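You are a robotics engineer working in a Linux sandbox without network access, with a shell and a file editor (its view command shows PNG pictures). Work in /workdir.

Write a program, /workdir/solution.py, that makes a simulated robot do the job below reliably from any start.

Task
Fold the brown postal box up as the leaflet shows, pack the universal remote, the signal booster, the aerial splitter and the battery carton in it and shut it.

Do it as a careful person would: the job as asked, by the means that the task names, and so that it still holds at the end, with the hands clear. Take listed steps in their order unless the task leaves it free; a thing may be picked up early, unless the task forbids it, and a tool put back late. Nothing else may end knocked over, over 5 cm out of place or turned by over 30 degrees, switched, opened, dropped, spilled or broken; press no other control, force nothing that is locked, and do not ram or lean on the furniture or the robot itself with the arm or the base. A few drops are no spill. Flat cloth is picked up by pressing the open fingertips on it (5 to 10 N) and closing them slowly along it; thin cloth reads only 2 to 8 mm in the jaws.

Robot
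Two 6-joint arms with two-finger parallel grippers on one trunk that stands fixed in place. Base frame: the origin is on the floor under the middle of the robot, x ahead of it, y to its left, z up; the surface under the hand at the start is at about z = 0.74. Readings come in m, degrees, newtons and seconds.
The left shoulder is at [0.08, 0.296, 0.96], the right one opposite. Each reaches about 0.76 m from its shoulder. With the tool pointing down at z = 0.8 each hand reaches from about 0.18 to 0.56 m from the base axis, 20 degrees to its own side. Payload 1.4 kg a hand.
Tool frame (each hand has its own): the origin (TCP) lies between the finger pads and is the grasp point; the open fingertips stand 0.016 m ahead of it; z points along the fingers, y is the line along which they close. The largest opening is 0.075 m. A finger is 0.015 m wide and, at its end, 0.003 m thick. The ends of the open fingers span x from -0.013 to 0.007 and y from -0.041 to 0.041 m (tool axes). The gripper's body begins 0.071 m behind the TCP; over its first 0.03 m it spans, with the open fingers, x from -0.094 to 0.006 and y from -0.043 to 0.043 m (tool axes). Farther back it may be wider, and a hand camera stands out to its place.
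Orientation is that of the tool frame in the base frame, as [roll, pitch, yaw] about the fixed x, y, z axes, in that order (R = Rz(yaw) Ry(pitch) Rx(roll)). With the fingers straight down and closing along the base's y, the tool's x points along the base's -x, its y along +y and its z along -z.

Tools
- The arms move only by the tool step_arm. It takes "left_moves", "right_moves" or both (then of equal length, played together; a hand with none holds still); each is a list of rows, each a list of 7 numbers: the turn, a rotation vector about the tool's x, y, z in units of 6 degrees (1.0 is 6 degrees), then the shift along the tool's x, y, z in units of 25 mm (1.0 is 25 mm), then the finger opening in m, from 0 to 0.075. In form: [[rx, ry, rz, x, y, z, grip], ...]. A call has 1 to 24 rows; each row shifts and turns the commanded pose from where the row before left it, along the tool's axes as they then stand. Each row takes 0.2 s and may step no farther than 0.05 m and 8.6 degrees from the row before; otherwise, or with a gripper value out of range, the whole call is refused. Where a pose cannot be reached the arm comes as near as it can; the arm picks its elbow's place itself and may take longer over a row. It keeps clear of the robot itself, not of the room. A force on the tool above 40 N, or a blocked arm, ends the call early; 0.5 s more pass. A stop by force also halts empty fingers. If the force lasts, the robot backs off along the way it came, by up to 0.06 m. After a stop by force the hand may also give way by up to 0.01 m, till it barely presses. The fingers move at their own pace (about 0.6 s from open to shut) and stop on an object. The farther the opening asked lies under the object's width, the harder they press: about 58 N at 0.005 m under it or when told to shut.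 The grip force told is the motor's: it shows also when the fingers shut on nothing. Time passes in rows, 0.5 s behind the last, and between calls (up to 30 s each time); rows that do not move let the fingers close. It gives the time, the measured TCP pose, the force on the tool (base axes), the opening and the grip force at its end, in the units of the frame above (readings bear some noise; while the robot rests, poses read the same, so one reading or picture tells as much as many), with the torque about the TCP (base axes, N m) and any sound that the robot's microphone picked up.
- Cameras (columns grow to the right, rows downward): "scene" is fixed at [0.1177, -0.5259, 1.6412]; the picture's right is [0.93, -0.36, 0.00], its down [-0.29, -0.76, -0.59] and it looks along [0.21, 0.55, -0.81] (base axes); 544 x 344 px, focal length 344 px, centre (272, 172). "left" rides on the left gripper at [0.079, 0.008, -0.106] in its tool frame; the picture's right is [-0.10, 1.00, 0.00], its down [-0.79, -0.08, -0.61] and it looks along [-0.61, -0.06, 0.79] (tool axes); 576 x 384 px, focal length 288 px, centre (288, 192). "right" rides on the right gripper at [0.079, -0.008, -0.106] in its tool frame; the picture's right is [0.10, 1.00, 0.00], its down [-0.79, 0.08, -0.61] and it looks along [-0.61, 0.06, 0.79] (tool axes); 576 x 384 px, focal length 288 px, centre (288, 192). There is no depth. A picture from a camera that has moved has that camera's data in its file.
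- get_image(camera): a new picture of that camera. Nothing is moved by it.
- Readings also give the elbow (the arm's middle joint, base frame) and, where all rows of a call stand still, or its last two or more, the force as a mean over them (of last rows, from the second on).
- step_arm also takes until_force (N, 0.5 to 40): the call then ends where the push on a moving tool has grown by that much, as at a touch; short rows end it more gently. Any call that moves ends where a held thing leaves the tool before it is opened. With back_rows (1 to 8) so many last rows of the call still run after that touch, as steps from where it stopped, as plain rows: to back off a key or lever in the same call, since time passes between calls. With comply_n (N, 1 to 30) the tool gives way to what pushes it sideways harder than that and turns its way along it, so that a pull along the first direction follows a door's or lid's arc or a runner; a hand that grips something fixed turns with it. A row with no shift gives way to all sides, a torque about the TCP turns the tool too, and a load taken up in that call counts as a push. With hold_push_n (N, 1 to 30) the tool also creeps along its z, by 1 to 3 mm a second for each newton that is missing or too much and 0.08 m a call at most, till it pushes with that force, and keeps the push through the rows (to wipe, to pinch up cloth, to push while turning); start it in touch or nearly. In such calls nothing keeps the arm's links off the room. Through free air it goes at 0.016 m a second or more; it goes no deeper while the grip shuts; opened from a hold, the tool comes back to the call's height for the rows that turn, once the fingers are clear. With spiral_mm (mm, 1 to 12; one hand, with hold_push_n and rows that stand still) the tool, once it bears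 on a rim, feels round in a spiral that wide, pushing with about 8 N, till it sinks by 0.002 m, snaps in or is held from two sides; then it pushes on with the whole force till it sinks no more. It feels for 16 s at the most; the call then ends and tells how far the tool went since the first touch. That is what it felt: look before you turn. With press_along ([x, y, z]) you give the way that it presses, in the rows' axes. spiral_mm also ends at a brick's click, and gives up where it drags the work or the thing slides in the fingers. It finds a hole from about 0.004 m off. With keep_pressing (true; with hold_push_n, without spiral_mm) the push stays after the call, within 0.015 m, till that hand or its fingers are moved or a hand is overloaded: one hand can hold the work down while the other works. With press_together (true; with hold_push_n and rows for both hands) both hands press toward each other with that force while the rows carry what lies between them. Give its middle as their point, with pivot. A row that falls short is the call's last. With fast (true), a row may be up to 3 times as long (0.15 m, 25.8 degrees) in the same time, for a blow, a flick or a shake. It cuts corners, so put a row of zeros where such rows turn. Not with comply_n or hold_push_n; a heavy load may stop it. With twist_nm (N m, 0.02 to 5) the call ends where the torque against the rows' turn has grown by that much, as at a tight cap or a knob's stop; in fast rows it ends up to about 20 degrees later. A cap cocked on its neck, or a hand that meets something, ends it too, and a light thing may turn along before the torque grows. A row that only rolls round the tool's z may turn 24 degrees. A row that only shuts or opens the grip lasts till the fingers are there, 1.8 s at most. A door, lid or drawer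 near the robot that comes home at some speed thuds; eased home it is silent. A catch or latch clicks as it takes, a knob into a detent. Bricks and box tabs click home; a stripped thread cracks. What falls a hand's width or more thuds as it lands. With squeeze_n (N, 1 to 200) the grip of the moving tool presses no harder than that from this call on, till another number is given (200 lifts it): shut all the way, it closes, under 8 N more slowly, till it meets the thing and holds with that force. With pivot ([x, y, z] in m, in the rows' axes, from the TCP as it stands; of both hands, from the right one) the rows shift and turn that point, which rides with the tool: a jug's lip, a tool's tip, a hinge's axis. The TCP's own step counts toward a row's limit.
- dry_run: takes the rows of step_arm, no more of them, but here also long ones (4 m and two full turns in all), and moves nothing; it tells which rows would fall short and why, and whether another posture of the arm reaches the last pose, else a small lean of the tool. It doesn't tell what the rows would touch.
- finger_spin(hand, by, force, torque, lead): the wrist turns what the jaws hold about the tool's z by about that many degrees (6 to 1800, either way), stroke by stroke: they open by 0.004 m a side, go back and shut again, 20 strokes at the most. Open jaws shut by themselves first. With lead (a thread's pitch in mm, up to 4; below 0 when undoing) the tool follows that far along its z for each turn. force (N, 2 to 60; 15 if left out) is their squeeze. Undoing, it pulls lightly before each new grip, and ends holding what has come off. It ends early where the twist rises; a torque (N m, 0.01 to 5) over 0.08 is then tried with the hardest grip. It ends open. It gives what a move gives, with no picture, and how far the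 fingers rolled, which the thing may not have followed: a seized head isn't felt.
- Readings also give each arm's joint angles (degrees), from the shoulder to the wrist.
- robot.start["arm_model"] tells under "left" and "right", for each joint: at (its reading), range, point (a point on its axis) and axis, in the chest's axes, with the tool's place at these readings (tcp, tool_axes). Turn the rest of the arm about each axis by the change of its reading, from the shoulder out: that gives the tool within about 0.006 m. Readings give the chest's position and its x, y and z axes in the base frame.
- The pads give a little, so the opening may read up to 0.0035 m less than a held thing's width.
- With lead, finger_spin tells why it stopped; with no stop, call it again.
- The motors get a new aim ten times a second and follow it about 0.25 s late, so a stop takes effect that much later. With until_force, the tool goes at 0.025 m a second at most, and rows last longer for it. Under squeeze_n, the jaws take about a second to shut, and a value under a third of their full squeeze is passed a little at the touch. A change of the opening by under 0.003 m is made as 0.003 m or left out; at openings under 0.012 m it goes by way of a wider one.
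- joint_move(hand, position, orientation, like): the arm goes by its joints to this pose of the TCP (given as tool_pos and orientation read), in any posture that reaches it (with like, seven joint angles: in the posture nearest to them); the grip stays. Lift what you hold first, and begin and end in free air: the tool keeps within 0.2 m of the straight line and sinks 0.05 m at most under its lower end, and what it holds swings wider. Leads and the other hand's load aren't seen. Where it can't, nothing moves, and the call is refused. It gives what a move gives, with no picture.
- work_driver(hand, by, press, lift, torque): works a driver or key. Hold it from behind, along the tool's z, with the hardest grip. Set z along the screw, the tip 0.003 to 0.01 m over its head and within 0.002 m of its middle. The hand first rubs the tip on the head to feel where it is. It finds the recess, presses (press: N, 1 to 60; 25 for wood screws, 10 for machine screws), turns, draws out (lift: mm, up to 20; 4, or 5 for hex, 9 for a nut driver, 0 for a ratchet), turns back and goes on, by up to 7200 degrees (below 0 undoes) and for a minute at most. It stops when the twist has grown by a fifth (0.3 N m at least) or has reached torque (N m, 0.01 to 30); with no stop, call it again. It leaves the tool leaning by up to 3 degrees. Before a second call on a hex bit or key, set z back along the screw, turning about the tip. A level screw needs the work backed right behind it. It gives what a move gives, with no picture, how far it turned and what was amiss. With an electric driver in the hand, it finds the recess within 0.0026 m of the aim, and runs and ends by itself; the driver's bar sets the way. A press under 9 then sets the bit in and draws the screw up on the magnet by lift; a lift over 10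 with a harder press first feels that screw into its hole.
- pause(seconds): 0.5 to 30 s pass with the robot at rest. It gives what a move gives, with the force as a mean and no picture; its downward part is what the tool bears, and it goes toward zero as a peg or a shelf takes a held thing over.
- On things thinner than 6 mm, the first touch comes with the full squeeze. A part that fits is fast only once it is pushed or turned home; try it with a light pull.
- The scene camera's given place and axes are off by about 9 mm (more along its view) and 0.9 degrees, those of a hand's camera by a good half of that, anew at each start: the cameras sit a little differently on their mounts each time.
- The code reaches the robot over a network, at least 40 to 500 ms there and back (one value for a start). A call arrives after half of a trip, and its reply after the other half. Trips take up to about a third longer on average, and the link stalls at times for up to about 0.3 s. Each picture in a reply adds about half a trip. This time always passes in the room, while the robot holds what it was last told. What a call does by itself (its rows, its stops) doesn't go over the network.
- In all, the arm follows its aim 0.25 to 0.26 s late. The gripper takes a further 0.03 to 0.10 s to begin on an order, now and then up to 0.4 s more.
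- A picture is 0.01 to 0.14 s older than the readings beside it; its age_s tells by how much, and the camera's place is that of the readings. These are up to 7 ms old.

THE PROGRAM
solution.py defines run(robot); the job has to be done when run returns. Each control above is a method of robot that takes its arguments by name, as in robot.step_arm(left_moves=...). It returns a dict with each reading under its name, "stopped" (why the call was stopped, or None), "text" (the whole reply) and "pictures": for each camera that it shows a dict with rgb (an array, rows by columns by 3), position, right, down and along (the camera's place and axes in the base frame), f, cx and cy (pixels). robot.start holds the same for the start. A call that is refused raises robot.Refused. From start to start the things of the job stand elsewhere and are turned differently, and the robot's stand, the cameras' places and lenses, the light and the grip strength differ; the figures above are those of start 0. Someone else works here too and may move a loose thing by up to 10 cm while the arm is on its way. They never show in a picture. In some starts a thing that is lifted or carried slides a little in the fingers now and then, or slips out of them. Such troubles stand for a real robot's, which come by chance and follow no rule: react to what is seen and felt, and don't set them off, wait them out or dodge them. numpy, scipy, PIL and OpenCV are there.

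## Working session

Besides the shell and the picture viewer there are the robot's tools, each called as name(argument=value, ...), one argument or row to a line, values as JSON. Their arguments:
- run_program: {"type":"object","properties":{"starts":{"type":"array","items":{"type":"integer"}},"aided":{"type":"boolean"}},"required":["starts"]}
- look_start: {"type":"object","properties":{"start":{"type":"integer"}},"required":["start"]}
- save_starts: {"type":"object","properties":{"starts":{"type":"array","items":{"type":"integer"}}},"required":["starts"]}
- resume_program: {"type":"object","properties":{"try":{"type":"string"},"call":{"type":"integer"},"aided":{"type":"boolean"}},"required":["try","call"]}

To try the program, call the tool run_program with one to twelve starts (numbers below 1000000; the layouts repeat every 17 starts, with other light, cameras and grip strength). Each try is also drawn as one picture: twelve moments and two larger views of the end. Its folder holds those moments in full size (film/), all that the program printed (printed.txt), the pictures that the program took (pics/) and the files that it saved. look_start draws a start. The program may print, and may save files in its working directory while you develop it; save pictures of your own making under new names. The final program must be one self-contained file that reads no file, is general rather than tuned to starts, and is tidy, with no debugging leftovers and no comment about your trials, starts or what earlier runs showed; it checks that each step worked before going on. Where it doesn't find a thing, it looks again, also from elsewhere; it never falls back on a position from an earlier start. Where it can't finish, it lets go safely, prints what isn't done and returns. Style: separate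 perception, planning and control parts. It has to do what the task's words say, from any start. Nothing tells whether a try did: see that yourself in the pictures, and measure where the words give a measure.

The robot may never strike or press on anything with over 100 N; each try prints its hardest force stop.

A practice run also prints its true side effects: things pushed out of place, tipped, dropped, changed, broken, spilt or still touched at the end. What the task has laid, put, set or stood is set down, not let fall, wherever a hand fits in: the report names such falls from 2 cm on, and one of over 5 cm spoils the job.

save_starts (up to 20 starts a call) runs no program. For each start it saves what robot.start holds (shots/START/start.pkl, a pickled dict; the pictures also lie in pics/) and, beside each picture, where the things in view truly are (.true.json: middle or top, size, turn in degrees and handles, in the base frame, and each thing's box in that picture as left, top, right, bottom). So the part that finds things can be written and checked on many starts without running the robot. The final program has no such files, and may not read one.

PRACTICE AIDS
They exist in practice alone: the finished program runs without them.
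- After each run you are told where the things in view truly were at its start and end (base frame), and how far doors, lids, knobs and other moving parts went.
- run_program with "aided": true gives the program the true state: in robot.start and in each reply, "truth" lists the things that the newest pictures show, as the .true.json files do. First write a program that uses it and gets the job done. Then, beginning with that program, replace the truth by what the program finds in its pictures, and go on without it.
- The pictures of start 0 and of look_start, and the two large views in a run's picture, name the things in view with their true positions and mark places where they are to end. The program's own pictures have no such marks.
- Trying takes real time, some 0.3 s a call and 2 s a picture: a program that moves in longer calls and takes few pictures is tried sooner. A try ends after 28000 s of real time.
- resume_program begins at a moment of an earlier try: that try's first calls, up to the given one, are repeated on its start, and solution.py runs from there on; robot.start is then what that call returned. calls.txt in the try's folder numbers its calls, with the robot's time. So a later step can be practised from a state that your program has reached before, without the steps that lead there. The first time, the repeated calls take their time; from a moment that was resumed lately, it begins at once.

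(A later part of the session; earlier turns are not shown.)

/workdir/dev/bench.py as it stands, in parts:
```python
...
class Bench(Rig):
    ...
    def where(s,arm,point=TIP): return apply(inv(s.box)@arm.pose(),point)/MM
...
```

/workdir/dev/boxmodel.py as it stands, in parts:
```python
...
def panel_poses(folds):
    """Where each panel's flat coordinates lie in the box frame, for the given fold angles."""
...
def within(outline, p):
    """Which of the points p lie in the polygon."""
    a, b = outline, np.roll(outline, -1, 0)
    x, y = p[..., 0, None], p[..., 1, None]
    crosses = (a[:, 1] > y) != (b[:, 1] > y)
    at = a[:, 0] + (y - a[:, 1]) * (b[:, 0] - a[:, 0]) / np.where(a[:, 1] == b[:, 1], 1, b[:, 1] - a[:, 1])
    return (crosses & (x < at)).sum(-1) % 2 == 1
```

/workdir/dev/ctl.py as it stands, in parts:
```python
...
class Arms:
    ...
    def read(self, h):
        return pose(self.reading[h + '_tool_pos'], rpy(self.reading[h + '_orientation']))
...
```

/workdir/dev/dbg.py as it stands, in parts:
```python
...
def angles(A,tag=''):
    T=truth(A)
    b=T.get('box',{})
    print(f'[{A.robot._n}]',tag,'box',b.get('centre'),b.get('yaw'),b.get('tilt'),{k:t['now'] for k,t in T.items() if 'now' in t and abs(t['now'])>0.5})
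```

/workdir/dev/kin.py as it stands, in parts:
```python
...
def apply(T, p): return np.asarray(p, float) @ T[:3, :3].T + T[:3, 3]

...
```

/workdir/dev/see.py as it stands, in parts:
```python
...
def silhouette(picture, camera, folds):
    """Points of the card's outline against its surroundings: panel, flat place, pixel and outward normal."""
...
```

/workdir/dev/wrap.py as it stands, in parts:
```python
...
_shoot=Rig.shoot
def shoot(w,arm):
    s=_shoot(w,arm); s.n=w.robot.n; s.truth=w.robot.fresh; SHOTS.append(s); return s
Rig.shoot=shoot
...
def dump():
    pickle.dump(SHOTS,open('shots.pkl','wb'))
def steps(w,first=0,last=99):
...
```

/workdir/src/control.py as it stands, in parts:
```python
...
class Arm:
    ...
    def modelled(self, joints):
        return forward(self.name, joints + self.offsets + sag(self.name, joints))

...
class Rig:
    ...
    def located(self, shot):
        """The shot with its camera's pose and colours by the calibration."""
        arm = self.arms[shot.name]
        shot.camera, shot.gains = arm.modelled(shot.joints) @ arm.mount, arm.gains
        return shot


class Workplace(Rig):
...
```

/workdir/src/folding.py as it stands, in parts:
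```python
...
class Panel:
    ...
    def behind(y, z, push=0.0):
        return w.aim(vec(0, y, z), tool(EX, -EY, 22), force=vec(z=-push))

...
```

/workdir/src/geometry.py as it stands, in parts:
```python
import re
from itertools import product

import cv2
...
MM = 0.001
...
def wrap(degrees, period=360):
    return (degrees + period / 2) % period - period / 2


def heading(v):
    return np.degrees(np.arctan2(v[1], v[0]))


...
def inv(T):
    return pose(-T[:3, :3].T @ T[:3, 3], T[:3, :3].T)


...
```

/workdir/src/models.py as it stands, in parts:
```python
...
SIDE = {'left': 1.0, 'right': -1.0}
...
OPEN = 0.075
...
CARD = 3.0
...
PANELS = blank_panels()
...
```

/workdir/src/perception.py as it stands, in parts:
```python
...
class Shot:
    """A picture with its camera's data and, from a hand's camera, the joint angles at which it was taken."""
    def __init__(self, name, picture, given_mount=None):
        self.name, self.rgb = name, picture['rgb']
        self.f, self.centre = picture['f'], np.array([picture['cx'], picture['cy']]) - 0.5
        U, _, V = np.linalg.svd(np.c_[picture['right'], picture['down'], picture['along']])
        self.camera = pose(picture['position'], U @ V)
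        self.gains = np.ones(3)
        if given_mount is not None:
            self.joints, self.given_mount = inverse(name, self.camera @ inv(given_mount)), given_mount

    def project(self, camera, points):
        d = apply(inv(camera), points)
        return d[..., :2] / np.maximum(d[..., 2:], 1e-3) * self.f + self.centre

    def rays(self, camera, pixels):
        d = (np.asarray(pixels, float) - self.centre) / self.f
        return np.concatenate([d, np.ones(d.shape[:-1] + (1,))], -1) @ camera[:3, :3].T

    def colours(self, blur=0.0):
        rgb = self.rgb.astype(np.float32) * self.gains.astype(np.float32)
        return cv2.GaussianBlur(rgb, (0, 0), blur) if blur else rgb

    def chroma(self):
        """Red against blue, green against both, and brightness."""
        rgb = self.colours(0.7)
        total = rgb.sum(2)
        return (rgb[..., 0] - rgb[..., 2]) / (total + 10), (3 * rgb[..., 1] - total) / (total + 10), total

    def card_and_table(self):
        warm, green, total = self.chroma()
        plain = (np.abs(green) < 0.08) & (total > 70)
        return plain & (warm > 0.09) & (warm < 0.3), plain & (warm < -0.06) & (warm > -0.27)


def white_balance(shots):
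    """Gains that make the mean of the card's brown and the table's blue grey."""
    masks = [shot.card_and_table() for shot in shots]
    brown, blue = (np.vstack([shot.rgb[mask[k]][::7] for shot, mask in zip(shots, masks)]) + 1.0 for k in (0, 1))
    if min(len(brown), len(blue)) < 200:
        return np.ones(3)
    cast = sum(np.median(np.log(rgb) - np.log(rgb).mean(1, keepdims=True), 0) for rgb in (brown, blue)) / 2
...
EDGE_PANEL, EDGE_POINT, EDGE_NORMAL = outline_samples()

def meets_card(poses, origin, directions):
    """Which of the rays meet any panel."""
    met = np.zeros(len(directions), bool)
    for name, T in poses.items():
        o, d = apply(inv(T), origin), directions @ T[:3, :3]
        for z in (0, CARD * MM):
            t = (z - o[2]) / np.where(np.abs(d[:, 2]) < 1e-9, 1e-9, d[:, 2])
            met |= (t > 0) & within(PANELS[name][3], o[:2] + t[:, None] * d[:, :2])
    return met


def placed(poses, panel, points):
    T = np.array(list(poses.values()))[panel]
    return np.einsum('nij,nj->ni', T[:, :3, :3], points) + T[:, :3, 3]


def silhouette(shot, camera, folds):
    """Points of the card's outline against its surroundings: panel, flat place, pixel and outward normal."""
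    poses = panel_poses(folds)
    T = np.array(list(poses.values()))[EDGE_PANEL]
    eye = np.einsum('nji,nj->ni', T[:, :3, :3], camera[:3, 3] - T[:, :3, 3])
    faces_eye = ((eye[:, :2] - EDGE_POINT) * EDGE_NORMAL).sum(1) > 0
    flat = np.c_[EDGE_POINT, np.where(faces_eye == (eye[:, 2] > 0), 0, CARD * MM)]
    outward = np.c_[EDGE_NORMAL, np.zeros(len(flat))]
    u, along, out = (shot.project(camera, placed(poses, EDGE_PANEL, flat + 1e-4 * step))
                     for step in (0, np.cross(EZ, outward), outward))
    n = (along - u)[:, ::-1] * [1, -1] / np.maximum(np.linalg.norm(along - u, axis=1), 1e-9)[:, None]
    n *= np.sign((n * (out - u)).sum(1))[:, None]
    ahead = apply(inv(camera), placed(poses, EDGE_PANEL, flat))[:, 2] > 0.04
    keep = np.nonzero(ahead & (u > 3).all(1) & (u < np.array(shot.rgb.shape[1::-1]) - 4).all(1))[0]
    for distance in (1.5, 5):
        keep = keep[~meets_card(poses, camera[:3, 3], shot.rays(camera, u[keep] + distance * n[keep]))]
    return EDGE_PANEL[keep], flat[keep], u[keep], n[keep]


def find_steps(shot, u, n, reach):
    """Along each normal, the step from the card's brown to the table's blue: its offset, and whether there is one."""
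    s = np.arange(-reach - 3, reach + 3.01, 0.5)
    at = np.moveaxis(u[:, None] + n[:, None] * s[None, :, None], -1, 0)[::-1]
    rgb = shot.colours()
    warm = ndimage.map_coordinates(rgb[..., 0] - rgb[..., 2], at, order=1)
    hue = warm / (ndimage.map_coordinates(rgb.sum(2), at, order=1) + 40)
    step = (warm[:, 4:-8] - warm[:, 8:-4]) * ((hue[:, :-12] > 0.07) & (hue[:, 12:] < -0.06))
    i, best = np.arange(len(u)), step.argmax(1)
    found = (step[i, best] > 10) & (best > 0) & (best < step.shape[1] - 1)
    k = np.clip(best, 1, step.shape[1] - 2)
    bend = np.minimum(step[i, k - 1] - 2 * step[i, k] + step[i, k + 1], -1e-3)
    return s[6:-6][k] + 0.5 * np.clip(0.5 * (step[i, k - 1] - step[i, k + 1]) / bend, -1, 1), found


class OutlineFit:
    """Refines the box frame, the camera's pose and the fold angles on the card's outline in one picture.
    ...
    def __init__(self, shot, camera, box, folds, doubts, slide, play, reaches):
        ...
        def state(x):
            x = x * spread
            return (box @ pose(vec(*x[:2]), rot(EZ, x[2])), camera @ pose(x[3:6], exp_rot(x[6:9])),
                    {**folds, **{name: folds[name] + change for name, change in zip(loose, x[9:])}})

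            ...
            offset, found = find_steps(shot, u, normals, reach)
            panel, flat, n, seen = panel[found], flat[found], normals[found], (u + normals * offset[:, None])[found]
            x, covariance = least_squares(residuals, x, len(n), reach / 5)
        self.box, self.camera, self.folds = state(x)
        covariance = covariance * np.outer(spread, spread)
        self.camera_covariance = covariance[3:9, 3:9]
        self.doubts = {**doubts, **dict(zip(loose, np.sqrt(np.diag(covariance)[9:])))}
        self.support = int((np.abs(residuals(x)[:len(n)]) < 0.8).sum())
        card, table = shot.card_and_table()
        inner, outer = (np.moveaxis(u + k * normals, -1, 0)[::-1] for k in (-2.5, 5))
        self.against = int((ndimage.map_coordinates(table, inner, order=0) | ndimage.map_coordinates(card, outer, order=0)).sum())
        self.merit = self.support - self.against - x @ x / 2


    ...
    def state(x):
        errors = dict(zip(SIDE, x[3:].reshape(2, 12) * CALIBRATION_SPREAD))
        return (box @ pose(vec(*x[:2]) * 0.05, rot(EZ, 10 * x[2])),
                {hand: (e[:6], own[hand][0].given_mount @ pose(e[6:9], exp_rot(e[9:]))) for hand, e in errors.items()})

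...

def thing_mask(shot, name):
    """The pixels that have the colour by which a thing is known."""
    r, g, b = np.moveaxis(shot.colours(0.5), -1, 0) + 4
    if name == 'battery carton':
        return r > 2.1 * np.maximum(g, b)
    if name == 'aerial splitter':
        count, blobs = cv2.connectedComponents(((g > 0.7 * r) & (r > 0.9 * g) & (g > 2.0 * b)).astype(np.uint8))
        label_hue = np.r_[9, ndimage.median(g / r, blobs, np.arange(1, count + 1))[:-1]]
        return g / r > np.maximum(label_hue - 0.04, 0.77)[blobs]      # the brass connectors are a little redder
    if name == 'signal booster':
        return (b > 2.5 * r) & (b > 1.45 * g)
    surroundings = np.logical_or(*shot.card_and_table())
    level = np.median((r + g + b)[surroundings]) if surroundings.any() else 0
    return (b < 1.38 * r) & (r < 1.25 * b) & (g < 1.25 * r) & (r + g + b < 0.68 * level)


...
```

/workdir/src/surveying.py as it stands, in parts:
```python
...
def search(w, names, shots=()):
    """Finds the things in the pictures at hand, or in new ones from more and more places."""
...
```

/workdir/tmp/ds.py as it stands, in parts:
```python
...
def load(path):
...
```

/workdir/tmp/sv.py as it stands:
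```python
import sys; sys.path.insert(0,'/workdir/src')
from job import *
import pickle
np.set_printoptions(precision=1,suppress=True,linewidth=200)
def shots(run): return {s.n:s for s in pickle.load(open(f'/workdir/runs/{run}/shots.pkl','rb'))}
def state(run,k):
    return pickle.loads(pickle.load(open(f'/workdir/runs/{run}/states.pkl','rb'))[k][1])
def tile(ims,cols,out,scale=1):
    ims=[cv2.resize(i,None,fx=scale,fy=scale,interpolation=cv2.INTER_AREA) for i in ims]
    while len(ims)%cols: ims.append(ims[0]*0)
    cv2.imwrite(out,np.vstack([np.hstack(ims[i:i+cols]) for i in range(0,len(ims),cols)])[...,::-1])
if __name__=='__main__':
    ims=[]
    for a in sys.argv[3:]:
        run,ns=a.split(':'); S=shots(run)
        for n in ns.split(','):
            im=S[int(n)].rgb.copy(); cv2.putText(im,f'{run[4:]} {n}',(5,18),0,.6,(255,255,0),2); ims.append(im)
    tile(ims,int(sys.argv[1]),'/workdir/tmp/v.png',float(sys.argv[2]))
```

```bash
cd /workdir && W=200 tmp/lg 045_start1 135 171 'LOOK|==' | cut -c1-200; python tmp/sv.py 2 1 045_start1:166,170,160,164
```

```text
== [135] t207 2 raising the near side: box(397,27,-90) fear+=-28 side+=86 bear-=-36 bear+=-28 side-=88 fear-=-36
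 [141] LOOK l sup 186 ag 10 shift [0.4 -0.4 1.7] dbox [0.5 -1.9] be [1.3 -0.2] 0.6 | true fear-=-36 bear+=-28 side+=86 side-=88 bear-=-36 | off {'bear-': -17}
 [145] LOOK l sup 197 ag 28 shift [-0.1 -0.3 1.3] dbox [-0.3 -2.3] be [1 -2.4] 0.6 | true fear-=88 bear+=-28 side+=86 side-=82 bear-=-36 | off {'bear-': -17}
 [147] LOOK l sup 202 ag 29 shift [0.5 1 0.3] dbox [0.1 3.1] be [1.1 0.7] 0.5 | true fear+=-28 bear+=-28 side+=86 bear-=-36 side-=82 | off {'bear-': -17}
 [151] LOOK l sup 180 ag 8 shift [-0.3 -0.4 1.2] dbox [-0.8 -2.3] be [0.3 -1.6] 0.6 | true fear+=89 bear+=-28 side+=80 bear-=-36 side-=82 | off {'bear-': -25}
 [160] LOOK r sup 79 ag 3 shift [-0.5 0.4 2] dbox [-2 0.5] be [-0.7 -0.2] 1.1 | true fear+=89 bear-=-36 side+=80 fear-=88 side-=82 | off {'bear-': -28}
 [164] LOOK r sup 131 ag 0 shift [0.2 0.4 1.8] dbox [0.9 1.8] be [0.2 1.7] 0.2 | true fear+=89 bear-=92 side+=80 fear-=88 side-=78 | off {'bear-': 85}
 [166] LOOK r sup 91 ag 5 shift [0.1 -0.5 0.6] dbox [-0.8 -2] be [-0.7 -0.3] 0.4 | true bear+=-28 fear+=89 side+=80 fear-=88 side-=78 | off {}
 [170] LOOK r sup 103 ag 0 shift [-0.3 0.3 0.8] dbox [-0.8 1.4] be [-1.5 1] 0.4 | true fear+=89 bear+=40 side+=83 fear-=88 side-=78 bear-=92 | off {'bear+': 85, 'bear-': 85}
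```

View /workdir/tmp/v.png

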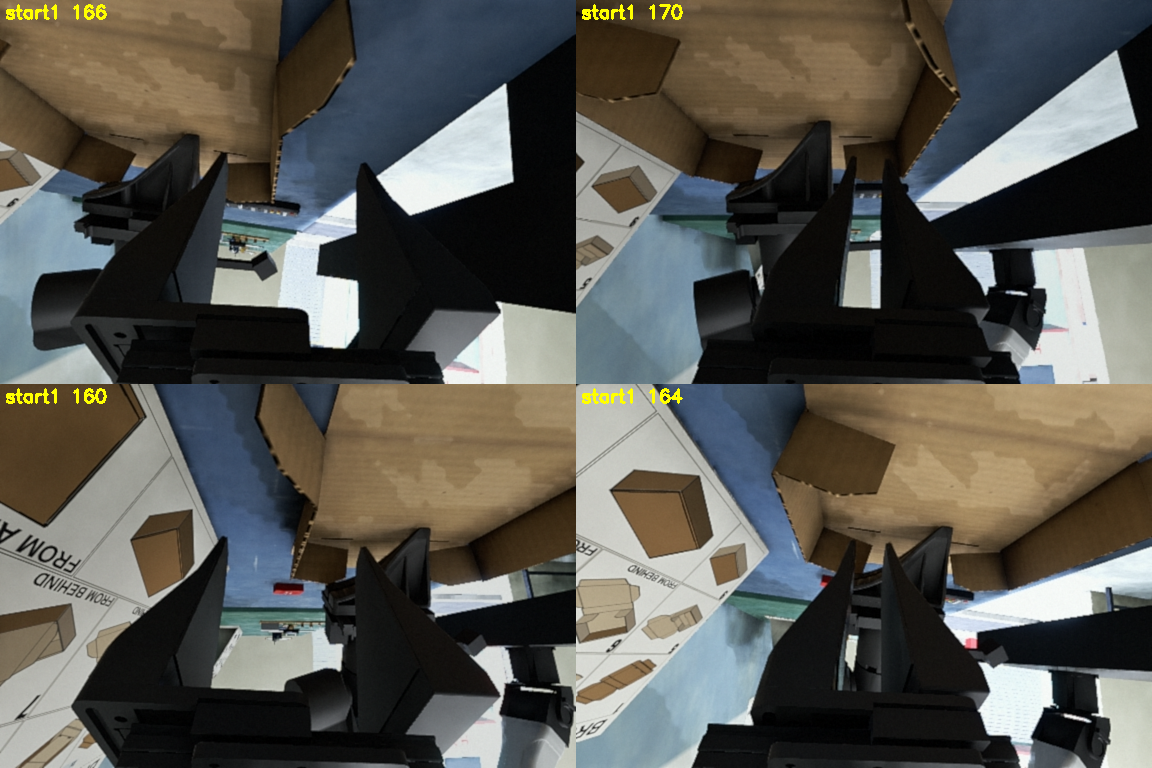

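```bash
cd /workdir && W=170 tmp/lg 045_start2 100 200 'LOOK|==|FAIL'; W=170 tmp/lg 045_start4 100 200 'LOOK|==|FAIL'
```

```text
 [102] LOOK r sup 172 ag 4 shift [-1 -0.2 -0.3] dbox [-2.7 -0.5] be [0.5 -1.1] -0.5 | true side-=88 | off {}
 [108] LOOK r sup 207 ag 6 shift [0 -0.3 -0.4] dbox [4.2 -6.5] be [-1.8 -1.1] -0.9 | true side-=88 fear-=-36 | off {}
 [112] LOOK l sup 0 ag 59 shift [0 0 0] dbox [0 0] be [-1.8 -1.1] -0.9 | true bear-=-36 | off {'bear-': -17}
FAILED Trouble('the box is not where, or not as, it was last seen')
 [102] LOOK r sup 153 ag 0 shift [-0.5 0 -0] dbox [-0.9 -0.1] be [0.9 -1.2] -0.1 | true | off {}
 [108] LOOK r sup 186 ag 0 shift [-0.5 0.1 -0.3] dbox [-6.4 1.1] be [0 -1.1] 0.6 | true | off {}
 [112] LOOK l sup 59 ag 2 shift [0.8 0.3 -0.4] dbox [2.1 0.7] be [2.2 -0.4] 0.4 | true | off {}
 [114] LOOK l sup 53 ag 3 shift [0.4 0.3 -0.5] dbox [0.5 0.2] be [2.7 -0.2] 0.4 | true | off {}
 [118] LOOK l sup 60 ag 1 shift [0.1 1.1 -1] dbox [1.1 2.7] be [2.8 2.5] -0.4 | true side-=13 | off {'side-': 6}
 [124] LOOK l sup 111 ag 1 shift [0.1 0.6 -0.8] dbox [0.6 1.8] be [3.4 4.3] -0.4 | true side-=13 | off {}
 [129] LOOK l sup 43 ag 25 shift [-0.2 -0 0.2] dbox [0.6 -0.9] be [3.1 3.4] -0.6 | true side-=86 fear-=-24 bear-=-23 | off {'bear-': -28}
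== [131] t199 1 raising the far side: box(351,66,-89) side-=86 fear-=-24 bear-=-23
 [134] LOOK r sup 179 ag 0 shift [-0.9 -0.8 0.1] dbox [-2.3 -3] be [0.8 0.4] -0.4 | true side-=86 | off {}
 [140] LOOK r sup 224 ag 0 shift [0.1 -0.3 0.3] dbox [5.8 -11.8] be [-1.2 -0.4] -0.2 | true side-=86 fear-=-24 | off {}
 [143] LOOK r sup 180 ag 0 shift [0.2 -0.1 1] dbox [0.3 -0.9] be [-0.8 -1.3] -0.1 | true side-=86 | off {}
 [149] LOOK r sup 221 ag 0 shift [-0 0.1 0.5] dbox [2.5 -5.6] be [-1.1 0.2] -0.3 | true side-=86 fear-=-24 | off {}
 [153] LOOK l sup 34 ag 0 shift [0.4 1.2 -1] dbox [1.8 0.6] be [0.7 0.8] -0.2 | true bear-=-23 | off {}
 [155] LOOK l sup 30 ag 0 shift [0.5 1.5 -1.2] dbox [1.6 1.8] be [2.2 2.6] -0.4 | true bear-=-23 | off {}
 [159] LOOK l sup 31 ag 0 shift [-0.3 1.4 -1.7] dbox [-0 1.3] be [2.2 4] 0.1 | true side+=14 bear-=-23 | off {}
 [165] LOOK l sup 62 ag 8 shift [0.7 0.6 -1.6] dbox [1.2 -1.2] be [3.5 2.7] 0.4 | true side+=14 bear-=-23 side-=86 | off {}
 [170] LOOK l sup 72 ag 10 shift [-0.3 -0.5 -0.5] dbox [-0.5 -1.1] be [3 1.7] 0.1 | true side+=88 bear+=-35 bear-=-23 fear+=-35 side-=86 | off {'side+': 8, 'bear+': -28, 
 [172] LOOK l sup 45 ag 35 shift [-0.3 -0.5 -0.5] dbox [0 0] be [3 1.7] 0.1 | true side+=88 fear+=-35 bear+=-35 bear-=-23 side-=86 | off {'side+': 8, 'fear+': -28, 'bear+
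FAILED Trouble('the box is not where, or not as, it was last seen')
```

```bash
cd /workdir && python tmp/sv.py 3 0.8 045_start2:108,112 045_start4:153,159,165,170 && python - <<'E'
import sys; sys.path.insert(0,'/workdir/tmp')
from sv import *
for r,n in (('045_start2',112),('045_start4',170),('045_start1',166)):
    s=shots(r)[n]; w,g,t=s.chroma(); print(r,s.gains)
    for v in (20,100): print(' '.join('%.2f/%.2f/%d'%(w[v,u],g[v,u],t[v,u]) for u in range(20,576,70)))
E
```

```text
045_start2 [1.  1.  1.1]
-0.03/-0.01/46 -0.01/0.03/34 -0.03/0.03/27 0.18/0.01/193 0.15/-0.00/236 0.18/0.00/252 0.18/0.00/258 0.19/0.01/263
-0.06/-0.05/19 -0.05/0.03/17 -0.02/-0.02/162 0.20/-0.00/204 0.19/0.00/207 0.19/0.01/221 0.20/0.02/222 0.18/0.01/255
045_start4 [1. 1. 1.]
-0.11/-0.05/100 -0.09/-0.03/75 -0.03/-0.06/24 0.21/0.00/163 0.05/-0.04/157 0.15/-0.00/368 0.16/0.00/355 0.16/-0.00/310
-0.03/-0.01/22 -0.10/-0.12/15 -0.02/-0.02/208 0.30/-0.01/62 0.18/0.00/317 0.17/-0.00/312 0.14/-0.01/404 0.21/0.02/181
045_start1 [1. 1. 1.]
0.17/-0.01/302 0.17/-0.01/324 0.16/-0.01/342 0.16/-0.01/310 -0.19/-0.03/91 -0.16/-0.05/182 -0.15/-0.04/219 -0.17/-0.05/193
0.18/0.01/201 0.18/-0.01/299 0.17/-0.00/339 0.16/-0.01/285 0.26/0.01/124 -0.15/-0.04/225 -0.17/-0.03/179 -0.10/-0.01/31
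```

View /workdir/tmp/v.png

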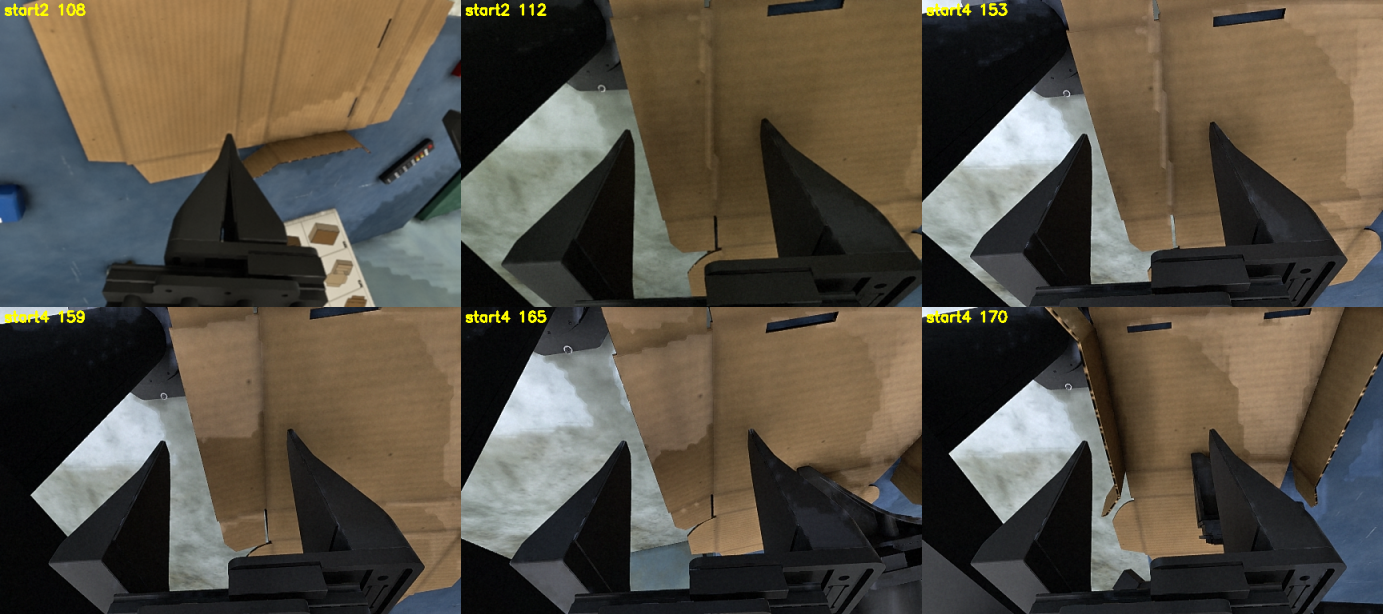

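```bash
cd /workdir && cat > tmp/relook.py <<'E'
"""re-fit all saved looks with the current perception; compare with truth"""
from sv import *
import control,sys
def refit(s):
    box,folds,doubts=s.ctx; a,k=s.args
    guesses=a[0] if a else k.get('guesses',({},)); slide=a[1] if len(a)>1 else k.get('slide',(0.003,1.0))
    reaches=(36,28,20,10,5,3) if slide[0]>.005 else (20,10,5,3)
    cam=getattr(s,'cam0',s.camera)
    return max((OutlineFit(s,cam,box,{**folds,**g},doubts,slide,(0.0015,0.4),reaches) for g in guesses),key=lambda f:f.merit)
def looks(run): return [s for s in pickle.load(open(f'/workdir/runs/{run}/shots.pkl','rb')) if hasattr(s,'ctx')]
if __name__=='__main__':
    res={}
    for run in sys.argv[2:]:
        for s in looks(run):
            f=refit(s); res[run,s.n]=(f.support,f.against,f.box,f.folds,s.tf,f.camera)
    pickle.dump(res,open(sys.argv[1],'wb'))
E
time python tmp/relook.py tmp/r_old.pkl 044_start0 045_start1 045_start2 045_start3 045_start4 045_start5 045_start10
python - <<'E'
s=open('src/perception.py').read()
s=s.replace('''        return plain & (warm > 0.09) & (warm < 0.3), plain & (warm < -0.06) & (warm > -0.27)
''','''        return plain & (warm > 0.09) & (warm < 0.3), plain & (warm < -0.06) & (warm > -0.27)

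    @cached_property
    def card_and_background(self):
        """What is surely card, and what lies behind it: the table, or anything pale that is not brown."""
        (card, table), (warm, _, total) = self.card_and_table(), self.chroma()
        card &= warm > 0.115
        return card, table | (warm < 0.075) & (total > (0.55 * np.median(total[card]) if card.any() else 200))
''')
s=s.replace('''    """Along each normal, the step from the card's brown to the table's blue: its offset, and whether there is one."""''','''    """Along each normal, the step from the card to the background: its offset, and whether there is one."""''')
s=s.replace('''    step = (warm[:, 4:-8] - warm[:, 8:-4]) * ((hue[:, :-12] > 0.07) & (hue[:, 12:] < -0.06))
''','''    behind = ndimage.map_coordinates(shot.card_and_background[1], at, order=0) | (hue < -0.06)
    step = (warm[:, 4:-8] - warm[:, 8:-4]) * ((hue[:, :-12] > np.maximum(0.07, hue[:, 12:] + 0.08)) & behind[:, 12:])
''')
s=s.replace('''        card, table = shot.card_and_table()
        inner, outer''','''        card, behind = shot.card_and_background
        inner, outer''')
s=s.replace("ndimage.map_coordinates(table, inner, order=0)","ndimage.map_coordinates(behind, inner, order=0)")
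open('src/perception.py','w').write(s)
s=open('src/geometry.py').read()
s=s.replace("import re\n","import re\nfrom functools import cached_property\n")
open('src/geometry.py','w').write(s)
E
time python tmp/relook.py tmp/r_new.pkl 044_start0 045_start1 045_start2 045_start3 045_start4 045_start5 045_start10
cat > tmp/cmp.py <<'E'
from sv import *
A,B=(pickle.load(open(f,'rb')) for f in sys.argv[1:3])
for k in A:
    a,b=A[k],B[k]; d=(inv(a[2])@b[2])[:2,3]/MM
    ea={n:round(a[3][n]-t) for n,t in a[4].items() if abs(a[3][n]-t)>6 and 'ear' not in n}; eb={n:round(b[3][n]-t) for n,t in b[4].items() if abs(b[3][n]-t)>6 and 'ear' not in n}
    if np.abs(d).max()>1.2 or b[1]>max(12,.3*b[0]) or ea!=eb: print(k,a[:2],b[:2],d,ea,eb)
print(len(A),np.mean([a[0] for a in A.values()]),np.mean([a[0] for a in B.values()]))
E
python tmp/cmp.py tmp/r_old.pkl tmp/r_new.pkl
```

```text
Traceback (most recent call last):
  File "/workdir/tmp/relook.py", line 14, in <module>
    for s in looks(run):
             ~~~~~^^^^^
  File "/workdir/tmp/relook.py", line 10, in looks
    def looks(run): return [s for s in pickle.load(open(f'/workdir/runs/{run}/shots.pkl','rb')) if hasattr(s,'ctx')]
                                                   ~~~~^^^^^^^^^^^^^^^^^^^^^^^^^^^^^^^^^^^^^^^
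FileNotFoundError: [Errno 2] No such file or directory: '/workdir/runs/044_start0/shots.pkl'

real	0m0.381s
user	0m0.536s
sys	0m0.029s
Traceback (most recent call last):
  File "/workdir/tmp/relook.py", line 14, in <module>
    for s in looks(run):
             ~~~~~^^^^^
  File "/workdir/tmp/relook.py", line 10, in looks
    def looks(run): return [s for s in pickle.load(open(f'/workdir/runs/{run}/shots.pkl','rb')) if hasattr(s,'ctx')]
                                                   ~~~~^^^^^^^^^^^^^^^^^^^^^^^^^^^^^^^^^^^^^^^
FileNotFoundError: [Errno 2] No such file or directory: '/workdir/runs/044_start0/shots.pkl'

real	0m0.345s
user	0m0.505s
sys	0m0.032s
Traceback (most recent call last):
  File "/workdir/tmp/cmp.py", line 2, in <module>
    A,B=(pickle.load(open(f,'rb')) for f in sys.argv[1:3])
    ^^^
  File "/workdir/tmp/cmp.py", line 2, in <genexpr>
    A,B=(pickle.load(open(f,'rb')) for f in sys.argv[1:3])
                     ~~~~^^^^^^^^
FileNotFoundError: [Errno 2] No such file or directory: 'tmp/r_old.pkl'
```

```bash
cd /workdir && ls -la runs/04[4-7]*/shots.pkl | awk '{print $5,$9}'; ls tmp/cal.pkl runs/041_start0; which git; du -sh /workdir; df -h /workdir | tail -1; nproc
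```

```text
20019685 runs/044_start1/shots.pkl
34047825 runs/045_start1/shots.pkl
22690274 runs/045_start10/shots.pkl
21357749 runs/045_start2/shots.pkl
24029649 runs/045_start3/shots.pkl
34707890 runs/045_start4/shots.pkl
38056180 runs/045_start5/shots.pkl
5991590 runs/046_start1/shots.pkl
12630642 runs/047_start1/shots.pkl
runs/041_start0:
calls.txt
film.png
log.pkl
printed.txt
solution.py
966M	/workdir
/dev/vda        252G  2.3G   79G   3% /
2ls: cannot access 'tmp/cal.pkl': No such file or directory
which: no git in (/usr/local/sbin:/usr/local/bin:/usr/sbin:/usr/bin:/sbin:/bin)
```

```bash
cd /workdir && mkdir -p backup && cp -r src backup/src_047 && python - <<'E'
s=open('dev/wrap.py').read()
s=s.replace("""    pickle.dump(SHOTS,open('shots.pkl','wb'))""","""    for s in SHOTS:
        s.__dict__.pop('card_and_background',None)
        if s.rgb.ndim==3: s.rgb=cv2.imencode('.jpg',s.rgb[...,::-1],[cv2.IMWRITE_JPEG_QUALITY,97,cv2.IMWRITE_JPEG_SAMPLING_FACTOR,cv2.IMWRITE_JPEG_SAMPLING_FACTOR_444])[1].ravel()
    pickle.dump(SHOTS,open('shots.pkl','wb'))""")
s=s.replace("s=_shoot(w,arm); s.n=","s=_shoot(w,arm); s.cam0=s.camera; s.n=")
open('dev/wrap.py','w').write(s)
s=open('tmp/sv.py').read()
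s=s.replace("""def shots(run): return {s.n:s for s in pickle.load(open(f'/workdir/runs/{run}/shots.pkl','rb'))}""","""def shots(run):
    S={s.n:s for s in pickle.load(open(f'/workdir/runs/{run}/shots.pkl','rb'))}
    for s in S.values():
        if s.rgb.ndim==1: s.rgb=cv2.imdecode(s.rgb,1)[...,::-1].copy()
    return S""")
open('tmp/sv.py','w').write(s)
s=open('tmp/relook.py').read()
s=s.replace("[s for s in pickle.load(open(f'/workdir/runs/{run}/shots.pkl','rb')) if hasattr(s,'ctx')]","[s for s in shots(run).values() if hasattr(s,'ctx')]")
s=s.replace("    res={}\n","    res={}\n    if 'old' in sys.argv[1]: Shot.card_and_background=property(Shot.card_and_table)\n")
open('tmp/relook.py','w').write(s)
E
R="044_start1 045_start1 045_start2 045_start3 045_start4 045_start5 045_start10"
python tmp/relook.py tmp/r_old.pkl $R & time python tmp/relook.py tmp/r_new.pkl $R; wait; python tmp/cmp.py tmp/r_old.pkl tmp/r_new.pkl
```

```text
('045_start1', 160) (81, 3) (106, 11) [ 1.8 -5.3] {} {}
('045_start2', 67) (198, 2) (212, 2) [1.2 0.4] {} {}
('045_start2', 80) (60, 0) (71, 38) [0.3 1.4] {} {}
('045_start2', 82) (56, 0) (68, 37) [0.2 1.5] {} {}
('045_start3', 83) (49, 11) (90, 37) [0.5 0.6] {'side-': -21} {'side-': -21}
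('045_start3', 92) (47, 12) (88, 41) [ 0.4 -0.2] {'side-': -26} {'side-': -26}
('045_start3', 101) (35, 10) (68, 37) [1.3 3.6] {'side-': -40} {'side-': -40}
('045_start4', 118) (60, 1) (106, 10) [ 0.5 -1.6] {'side-': -7} {'side-': -6}
('045_start4', 124) (111, 1) (145, 0) [ 0.2 -1.6] {} {}
('045_start4', 165) (62, 8) (140, 5) [-2.   0.2] {} {}
('045_start4', 170) (72, 10) (169, 6) [-1.4  0.2] {'side+': -80} {}
('045_start4', 172) (48, 30) (65, 94) [-3.4  1.2] {'side+': -80} {'side+': -80}
('045_start5', 91) (55, 0) (103, 8) [0.1 1.6] {} {}
('045_start5', 93) (48, 2) (100, 7) [0.3 1.6] {} {}
('045_start5', 97) (61, 0) (111, 10) [ 0.1 -1.6] {} {}
('045_start5', 100) (52, 0) (103, 4) [ 0.1 -1.7] {} {}
('045_start5', 106) (56, 0) (106, 10) [ 0.1 -2.5] {} {}
('045_start5', 112) (109, 1) (149, 0) [ 0.2 -1.8] {} {}
('045_start5', 132) (24, 1) (81, 1) [-1.4  2.5] {} {}
('045_start5', 134) (21, 0) (75, 0) [-0.3  2.3] {} {}
('045_start5', 144) (30, 18) (107, 17) [-1.7  0.4] {} {}
('045_start5', 149) (59, 17) (128, 42) [-1.1 -0.2] {'side+': -17} {}
('045_start5', 151) (112, 16) (117, 66) [ 0.4 -0.4] {} {'side+': -12}
('045_start5', 156) (99, 0) (135, 8) [-1.5  1.1] {} {}
('045_start5', 164) (173, 2) (225, 3) [ 0.4 -1.6] {} {}
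('045_start5', 189) (124, 7) (136, 7) [0.1 1.8] {} {}
130 125.67692307692307 147.45384615384614
real	0m16.377s
user	0m16.039s
sys	0m0.179s
```

```bash
cd /workdir && cat > tmp/ov.py <<'E'
from relook import *
def overlay(s,f=None):
    f=f or refit(s); im=cv2.resize(s.rgb,None,fx=2,fy=2)
    panel,flat,u,n=silhouette(s,inv(f.box)@f.camera,f.folds); off,found=find_steps(s,u,n,3)
    card,behind=s.card_and_background
    inner,outer=(np.moveaxis(u+k*n,-1,0)[::-1] for k in(-2.5,5))
    a1=ndimage.map_coordinates(behind,inner,order=0); a2=ndimage.map_coordinates(card,outer,order=0)
    for p,ok,x,y in zip(u,found,a1,a2):
        cv2.circle(im,tuple(np.round(p*2+.5).astype(int)),3,(255,0,0) if x else (255,0,255) if y else (0,255,0) if ok else (255,255,0),-1)
    cv2.putText(im,f'{s.n} s{f.support} a{f.against}',(5,36),0,1.2,(255,255,0),2)
    return im
if __name__=='__main__':
    ims=[]
    for a in sys.argv[3:]:
        run,ns=a.split(':'); S=shots(run); ims+=[overlay(S[int(n)]) for n in ns.split(',')]
    tile(ims,int(sys.argv[1]),'/workdir/tmp/v.png',float(sys.argv[2])/2)
E
python tmp/ov.py 3 0.85 045_start2:80 045_start3:83 045_start5:91,151,149 045_start1:160
```

```text
(no output)
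```

View /workdir/tmp/v.png

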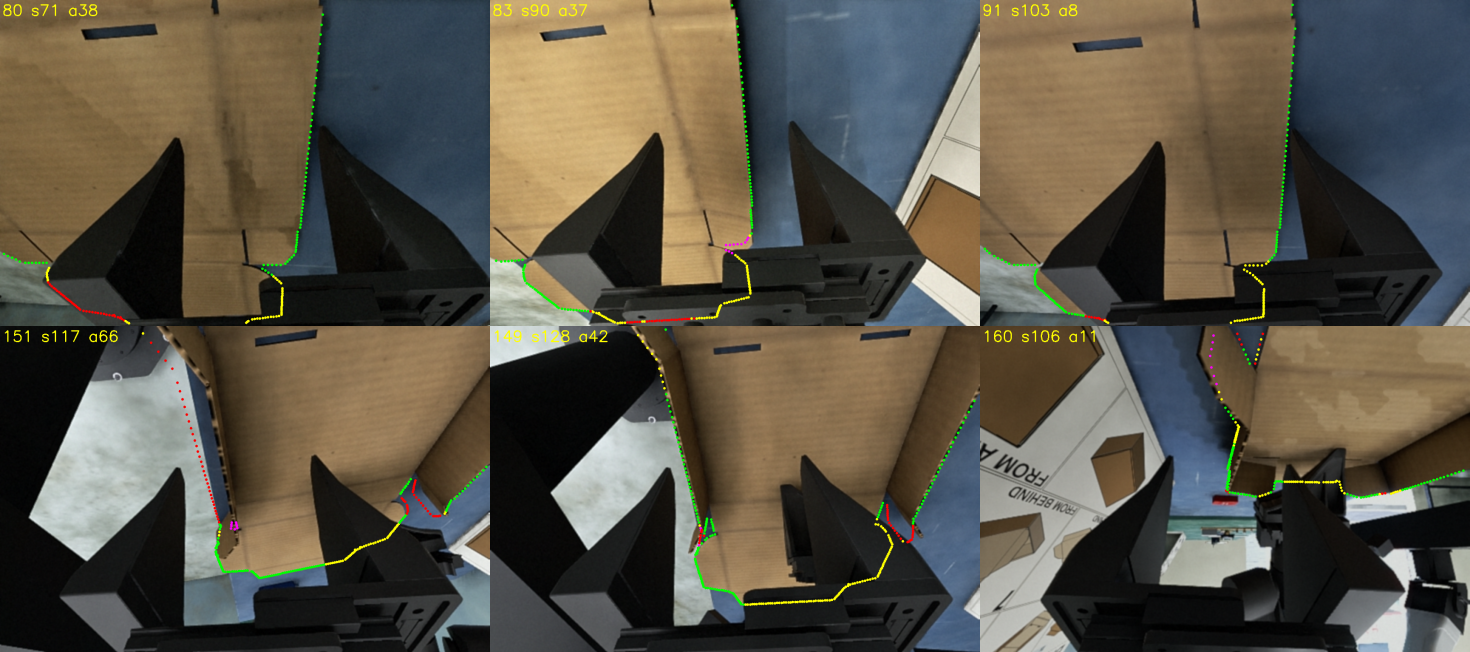

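```bash
cd /workdir && python - <<'E'
s=open('src/perception.py').read()
s=s.replace('''        self.gains = np.ones(3)
        if given_mount''','''        self.gains, self.hidden = np.ones(3), np.zeros(self.rgb.shape[:2], bool)
        if given_mount''')
s=s.replace('''        return card, table | (warm < 0.075) & (total > (0.55 * np.median(total[card]) if card.any() else 200))
''','''        pale = (warm < 0.075) & (total > (0.55 * np.median(total[card]) if card.any() else 200))
        return card, table | pale & ~self.hidden
''')
s=s.replace('''def meets_card(poses, origin, directions):
    """Which of the rays meet any panel."""''','''def meets_card(poses, origin, directions, length=np.inf):
    """Which of the rays meet any panel within that length."""''')
s=s.replace("met |= (t > 0) & within(","met |= (t > 0) & (t < length) & within(")
old=s[s.index("def silhouette("):s.index("def find_steps(")]
new='''def edges_in_view(shot, camera, poses, chosen=True):
    """Points of the panels' edges that are in the picture, a few pixels apart: panel, flat place, pixel and normal."""
    T = np.array(list(poses.values()))[EDGE_PANEL]
    eye = np.einsum('nji,nj->ni', T[:, :3, :3], camera[:3, 3] - T[:, :3, 3])
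    faces_eye = ((eye[:, :2] - EDGE_POINT) * EDGE_NORMAL).sum(1) > 0
    flat = np.c_[EDGE_POINT, np.where(faces_eye == (eye[:, 2] > 0), 0, CARD * MM)]
    outward = np.c_[EDGE_NORMAL, np.zeros(len(flat))]
    u, along, out = (shot.project(camera, placed(poses, EDGE_PANEL, flat + 1e-4 * step))
                     for step in (0, np.cross(EZ, outward), outward))
    n = (along - u)[:, ::-1] * [1, -1] / np.maximum(np.linalg.norm(along - u, axis=1), 1e-9)[:, None]
    n *= np.sign((n * (out - u)).sum(1))[:, None]
    ahead = apply(inv(camera), placed(poses, EDGE_PANEL, flat))[:, 2] > 0.04
    keep = np.nonzero(chosen & ahead & (u > 3).all(1) & (u < np.array(shot.rgb.shape[1::-1]) - 4).all(1))[0]
    keep = keep[np.unique(np.c_[EDGE_PANEL[keep], u[keep] // 4], axis=0, return_index=True)[1]]
    return EDGE_PANEL[keep], flat[keep], u[keep], n[keep]


def silhouette(shot, camera, folds):
    """Those points of the edges that stand out against the box's surroundings."""
    poses = panel_poses(folds)
    panel, flat, u, n = edges_in_view(shot, camera, poses)
    free = ~np.any([meets_card(poses, camera[:3, 3], shot.rays(camera, u + k * n)) for k in (1.5, 5)], 0)
    return panel[free], flat[free], u[free], n[free]


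def find_fold(shot, camera, folds, name, angles):
    """The angle at which a panel's cut edges meet the most steps in brightness, also in front of other card."""
    light = np.log(shot.colours(0.7).sum(2) + 20)
    known = np.logical_or(*shot.card_and_background)
    parent, crease, axis, _ = PANELS[name]
    cut = (EDGE_PANEL == list(PANELS).index(name)) & (np.abs((EDGE_POINT - crease[:2]) @ np.cross(axis, EZ)[:2]) > 0.012)
    scores = []
    for angle in angles:
        poses = panel_poses({**folds, name: angle})
        panel, flat, u, n = edges_in_view(shot, camera, poses, cut)
        seen = ~meets_card(poses, camera[:3, 3], placed(poses, panel, flat) - camera[:3, 3], 0.96)
        at = np.moveaxis(u[seen, None] + n[seen, None] * np.arange(-4, 5)[None, :, None], -1, 0)[::-1]
        profile = ndimage.map_coordinates(light, at, order=1, mode='nearest')
        steps = np.abs(profile[:, 2:] - profile[:, :-2]).max(1, initial=0)
        scores.append(((np.minimum(steps, 0.3) - 0.1) * ndimage.map_coordinates(known, at[..., -1], order=0)).sum())
    return angles[np.argmax(scores)], scores


'''
s=s.replace(old,new)
open('src/perception.py','w').write(s)
s=open('src/control.py').read()
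s=s.replace('''        shot.camera, shot.gains = arm.modelled(shot.joints) @ arm.mount, arm.gains
''','''        shot.camera, shot.gains = arm.modelled(shot.joints) @ arm.mount, arm.gains
        if arm.hidden is not None:
            shot.hidden = arm.hidden if arm.opening > OPEN - 0.004 else filled_in(arm.hidden)
''')
open('src/control.py','w').write(s)
s=open('src/perception.py').read()
s=s.replace('''def thing_mask(''','''def filled_in(mask):
    hull = cv2.convexHull(cv2.findNonZero(mask.astype(np.uint8)))
    return cv2.fillConvexPoly(np.zeros(mask.shape, np.uint8), hull, 1) > 0


def thing_mask(''')
open('src/perception.py','w').write(s)
s=open('tmp/sv.py').read()
s=s.replace("""    return S
""","""    try: W=state(run,max(pickle.load(open(f'/workdir/runs/{run}/states.pkl','rb'))))
    except Exception: W=None
    for s in S.values():
        if not hasattr(s,'hidden') and s.name in SIDE: s.hidden=filled_in(W.arms[s.name].hidden)
    return S
""")
open('tmp/sv.py','w').write(s)
E
cat > tmp/ears.py <<'E'
from relook import *
A=np.arange(-40,125,4)
for run in sys.argv[1:]:
    L=open(f'/workdir/runs/{run}/log.txt').read().split('\n')
    S=shots(run); k=0
    for i,l in enumerate(L):
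        if 'LOOK' in l and 'fold_ear ' in L[i-1]:
            n=int(re.search(r'\[(\d+)\]',l).group(1)); s=S[n]; f=refit(s)
            name=['front ear-','front ear+','back ear-','back ear+'][(k//2)%4]; k+=1
            a,sc=find_fold(s,inv(f.box)@f.camera,f.folds,name,A); sc=np.array(sc)
            print(run,n,name,s.tf.get(name),a,'%.1f'%sc.max(),'other %.1f'%sc[np.abs(A-a)>20].max())
E
python tmp/ears.py 045_start1 045_start5
R="044_start1 045_start1 045_start2 045_start3 045_start4 045_start5 045_start10"
python tmp/relook.py tmp/r_new.pkl $R; python tmp/cmp.py tmp/r_old.pkl tmp/r_new.pkl
```

```text
045_start1 141 front ear- -36.3 -36 3.1 other 3.0
045_start1 145 front ear- 87.5 84 5.7 other 0.7
045_start1 147 front ear+ -28.3 -28 4.0 other 2.0
045_start1 151 front ear+ 89.3 92 5.7 other 0.9
045_start1 160 back ear- -36.3 -4 2.2 other 2.0
045_start1 164 back ear- 92.0 96 5.9 other 0.9
045_start1 166 back ear+ -28.3 -28 4.1 other 1.1
045_start1 170 back ear+ 40.2 40 1.5 other -0.7
045_start5 164 front ear- -36.8 -36 3.7 other 2.7
045_start5 168 front ear- 87.5 88 5.6 other 1.1
045_start5 170 front ear+ -43.4 -40 4.2 other 1.0
045_start5 174 front ear+ 92.9 92 4.5 other 1.2
045_start5 183 back ear- -36.7 -40 4.1 other 1.5
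045_start5 187 back ear- 91.3 92 5.8 other 0.4
045_start5 189 back ear+ -43.4 -40 2.8 other 1.6
045_start5 193 back ear+ 89.1 92 4.1 other 0.7
('045_start1', 122) (103, 3) (88, 1) [0.1 0. ] {} {'side+': -7}
('045_start1', 160) (81, 3) (74, 5) [ 1.5 -4.3] {} {}
('045_start2', 80) (60, 0) (68, 0) [0.3 1.4] {} {}
('045_start2', 82) (56, 0) (63, 0) [0.3 1.3] {} {}
('045_start3', 101) (35, 10) (55, 9) [1.1 3.2] {'side-': -40} {'side-': -41}
('045_start4', 118) (60, 1) (93, 1) [ 0.5 -1.6] {'side-': -7} {'side-': -6}
('045_start4', 129) (45, 26) (60, 19) [0.2 0.4] {} {}
('045_start4', 165) (62, 8) (57, 4) [-1.9  0.5] {} {}
('045_start4', 170) (72, 10) (74, 12) [-0.5  0.7] {'side+': -80} {}
('045_start4', 172) (48, 30) (29, 36) [-1.8  2.2] {'side+': -80} {'side+': -80}
('045_start5', 91) (55, 0) (89, 0) [0.1 1.5] {} {}
('045_start5', 93) (48, 2) (86, 1) [0.4 1.5] {} {}
('045_start5', 97) (61, 0) (95, 0) [ 0.1 -1.6] {} {}
('045_start5', 100) (52, 0) (88, 0) [ 0.2 -1.6] {} {}
('045_start5', 106) (56, 0) (91, 0) [ 0.2 -2.3] {} {}
('045_start5', 144) (30, 18) (35, 15) [-1.5  0.6] {} {}
('045_start5', 149) (59, 17) (61, 14) [0.  2.6] {'side+': -17} {}
('045_start5', 151) (112, 16) (80, 23) [0.2 3.3] {} {}
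('045_start5', 156) (99, 0) (84, 14) [-0.   1.6] {} {}
('045_start5', 164) (173, 2) (137, 0) [ 0.5 -1.4] {} {}
('045_start5', 189) (124, 7) (94, 5) [0.1 1.7] {} {}
130 125.67692307692307 112.63076923076923
```

```bash
cd /workdir && for r in 045_start10 045_start5 045_start2 045_start3 045_start4 045_start1; do echo $r; python - <<E
import sys; sys.path.insert(0,'/workdir/tmp')
from relook import *
L=open('/workdir/runs/$r/log.txt').read().split('\n'); S=shots('$r'); W=state('$r',1)
f=lambda T:'(%.0f %.0f %.0f)'%(*T[:2,3]/MM,heading(T[:,1]))
print(' far',f(W.far_place),'near',f(W.near_place))
k=0
for i,l in enumerate(L):
    if 'LOOK' in l and 'slide_box' in L[i-1]:
        s=S[int(re.search(r'\[(\d+)\]',l).group(1))]; b=refit(s).box
        if k%2==0: a=b
        else: print('  ',f(a),'->',f(s.ctx[0]),'got',f(b))
        k+=1
E
done; tmp/lg 045_start10 44 200 slide_box | head -12
```

```text
045_start10
 far (340 -50 90) near (395 -30 90)
   (466 59 70) -> (340 -50 90) got (346 -33 75)
   (345 -32 75) -> (339 -65 102) got (332 -66 90)
   (331 -66 90) -> (343 -51 102) got (340 -56 96)
   (339 -56 96) -> (343 -46 97) got (342 -49 96)
   (341 -50 96) -> (341 -47 92) got (344 -45 94)
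045_start5
 far (340 50 -90) near (395 30 -90)
   (472 115 -128) -> (340 50 -90) got (371 55 -104)
   (373 54 -105) -> (340 50 -90) got (354 49 -95)
   (354 49 -96) -> (329 50 -86) got (342 49 -90)
   (344 47 -90) -> (395 30 -90) got (394 33 -89)
045_start2
 far (360 70 -90) near (405 0 -90)
   (484 -27 -108) -> (360 70 -90) got (373 56 -97)
   (376 54 -98) -> (347 80 -84) got (354 75 -87)
   (353 74 -86) -> (405 0 -90) got (401 6 -88)
045_start3
 far (340 50 -90) near (395 30 -90)
   (401 -15 -127) -> (340 50 -90) got (363 41 -104)
   (364 41 -104) -> (321 52 -79) got (345 51 -93)
045_start4
 far (360 70 -90) near (405 0 -90)
   (478 51 -99) -> (360 70 -90) got (373 67 -94)
   (374 67 -94) -> (349 72 -87) got (355 71 -90)
   (353 70 -89) -> (405 0 -90) got (399 12 -88)
   (399 13 -88) -> (409 -10 -92) got (407 -4 -90)
045_start1
 far (340 50 -90) near (395 30 -90)
   (378 59 -113) -> (340 50 -90) got (357 48 -99)
   (357 49 -99) -> (326 49 -82) got (341 51 -89)
   (343 50 -89) -> (395 30 -90) got (398 31 -89)
 [91] t147 slide_box/rise 1 l p[315.6 345.2 199.3] F[-0 1 -1] o56.7 r p[300.7 -362.7 198.3] F[-3 2 -1] o64.3 
 [92] t151 bring_box/slide_box 13 l p[531.2 231.6 94.8] F[-6 0 0] o0.0 r p[443.5 13 95.8] F[-6 -3 0] o0.0 
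 [94] t152 bring_box/slide_box 3 l p[529.8 233.2 28.8] F[-1 0 2] o0.0 r p[445.1 13.1 31] F[0 1 1] o0.0 
 [95] t154 bring_box/slide_box 6 l p[533.4 233.5 14.4] F[-6 -1 8] o0.0 r p[445.2 13.7 17.4] F[-4 -3 10] o0.0 
 [96] t160 bring_box/slide_box 24 l p[382.8 158.8 15.4] F[10 10 21] o0.0 r p[314.7 -102.6 16.6] F[3 -2 15] o0.0 
 [97] t162 bring_box/slide_box 7 l p[360.2 136.3 17.5] F[11 10 23] o0.0 r p[312.3 -104.9 16.6] F[5 -1 18] o0.0 
 [98] t164 bring_box/slide_box 6 l p[338.3 130.4 23.3] F[4 -0 -2] o0.0 r p[324.2 -97.5 25] F[1 0 -2] o0.0 
 [99] t166 bring_box/slide_box 7 l p[336 128.6 155.6] F[0 0 -2] o0.0 r p[326.6 -95.9 157.5] F[0 -1 -2] o0.0 
 [101] t168 slide_box/rise 1 l p[334 127.2 155.2] F[4 -0 0] o0.0 r p[326.6 -96.1 157.1] F[1 1 0] o0.0 
 [102] t169 bring_box/slide_box 4 l p[386.2 145.2 94] F[-3 0 1] o0.0 r p[326.4 -73.6 94] F[-4 -3 1] o0.0 
 [104] t171 bring_box/slide_box 3 l p[386.7 145.1 29.4] F[-0 0 2] o0.0 r p[323.8 -74.2 28.9] F[1 -1 1] o0.0 
 [105] t173 bring_box/slide_box 5 l p[388.3 145.2 17.3] F[2 2 14] o0.0 r p[326.1 -74.4 17] F[-0 -1 13] o0.0 
```

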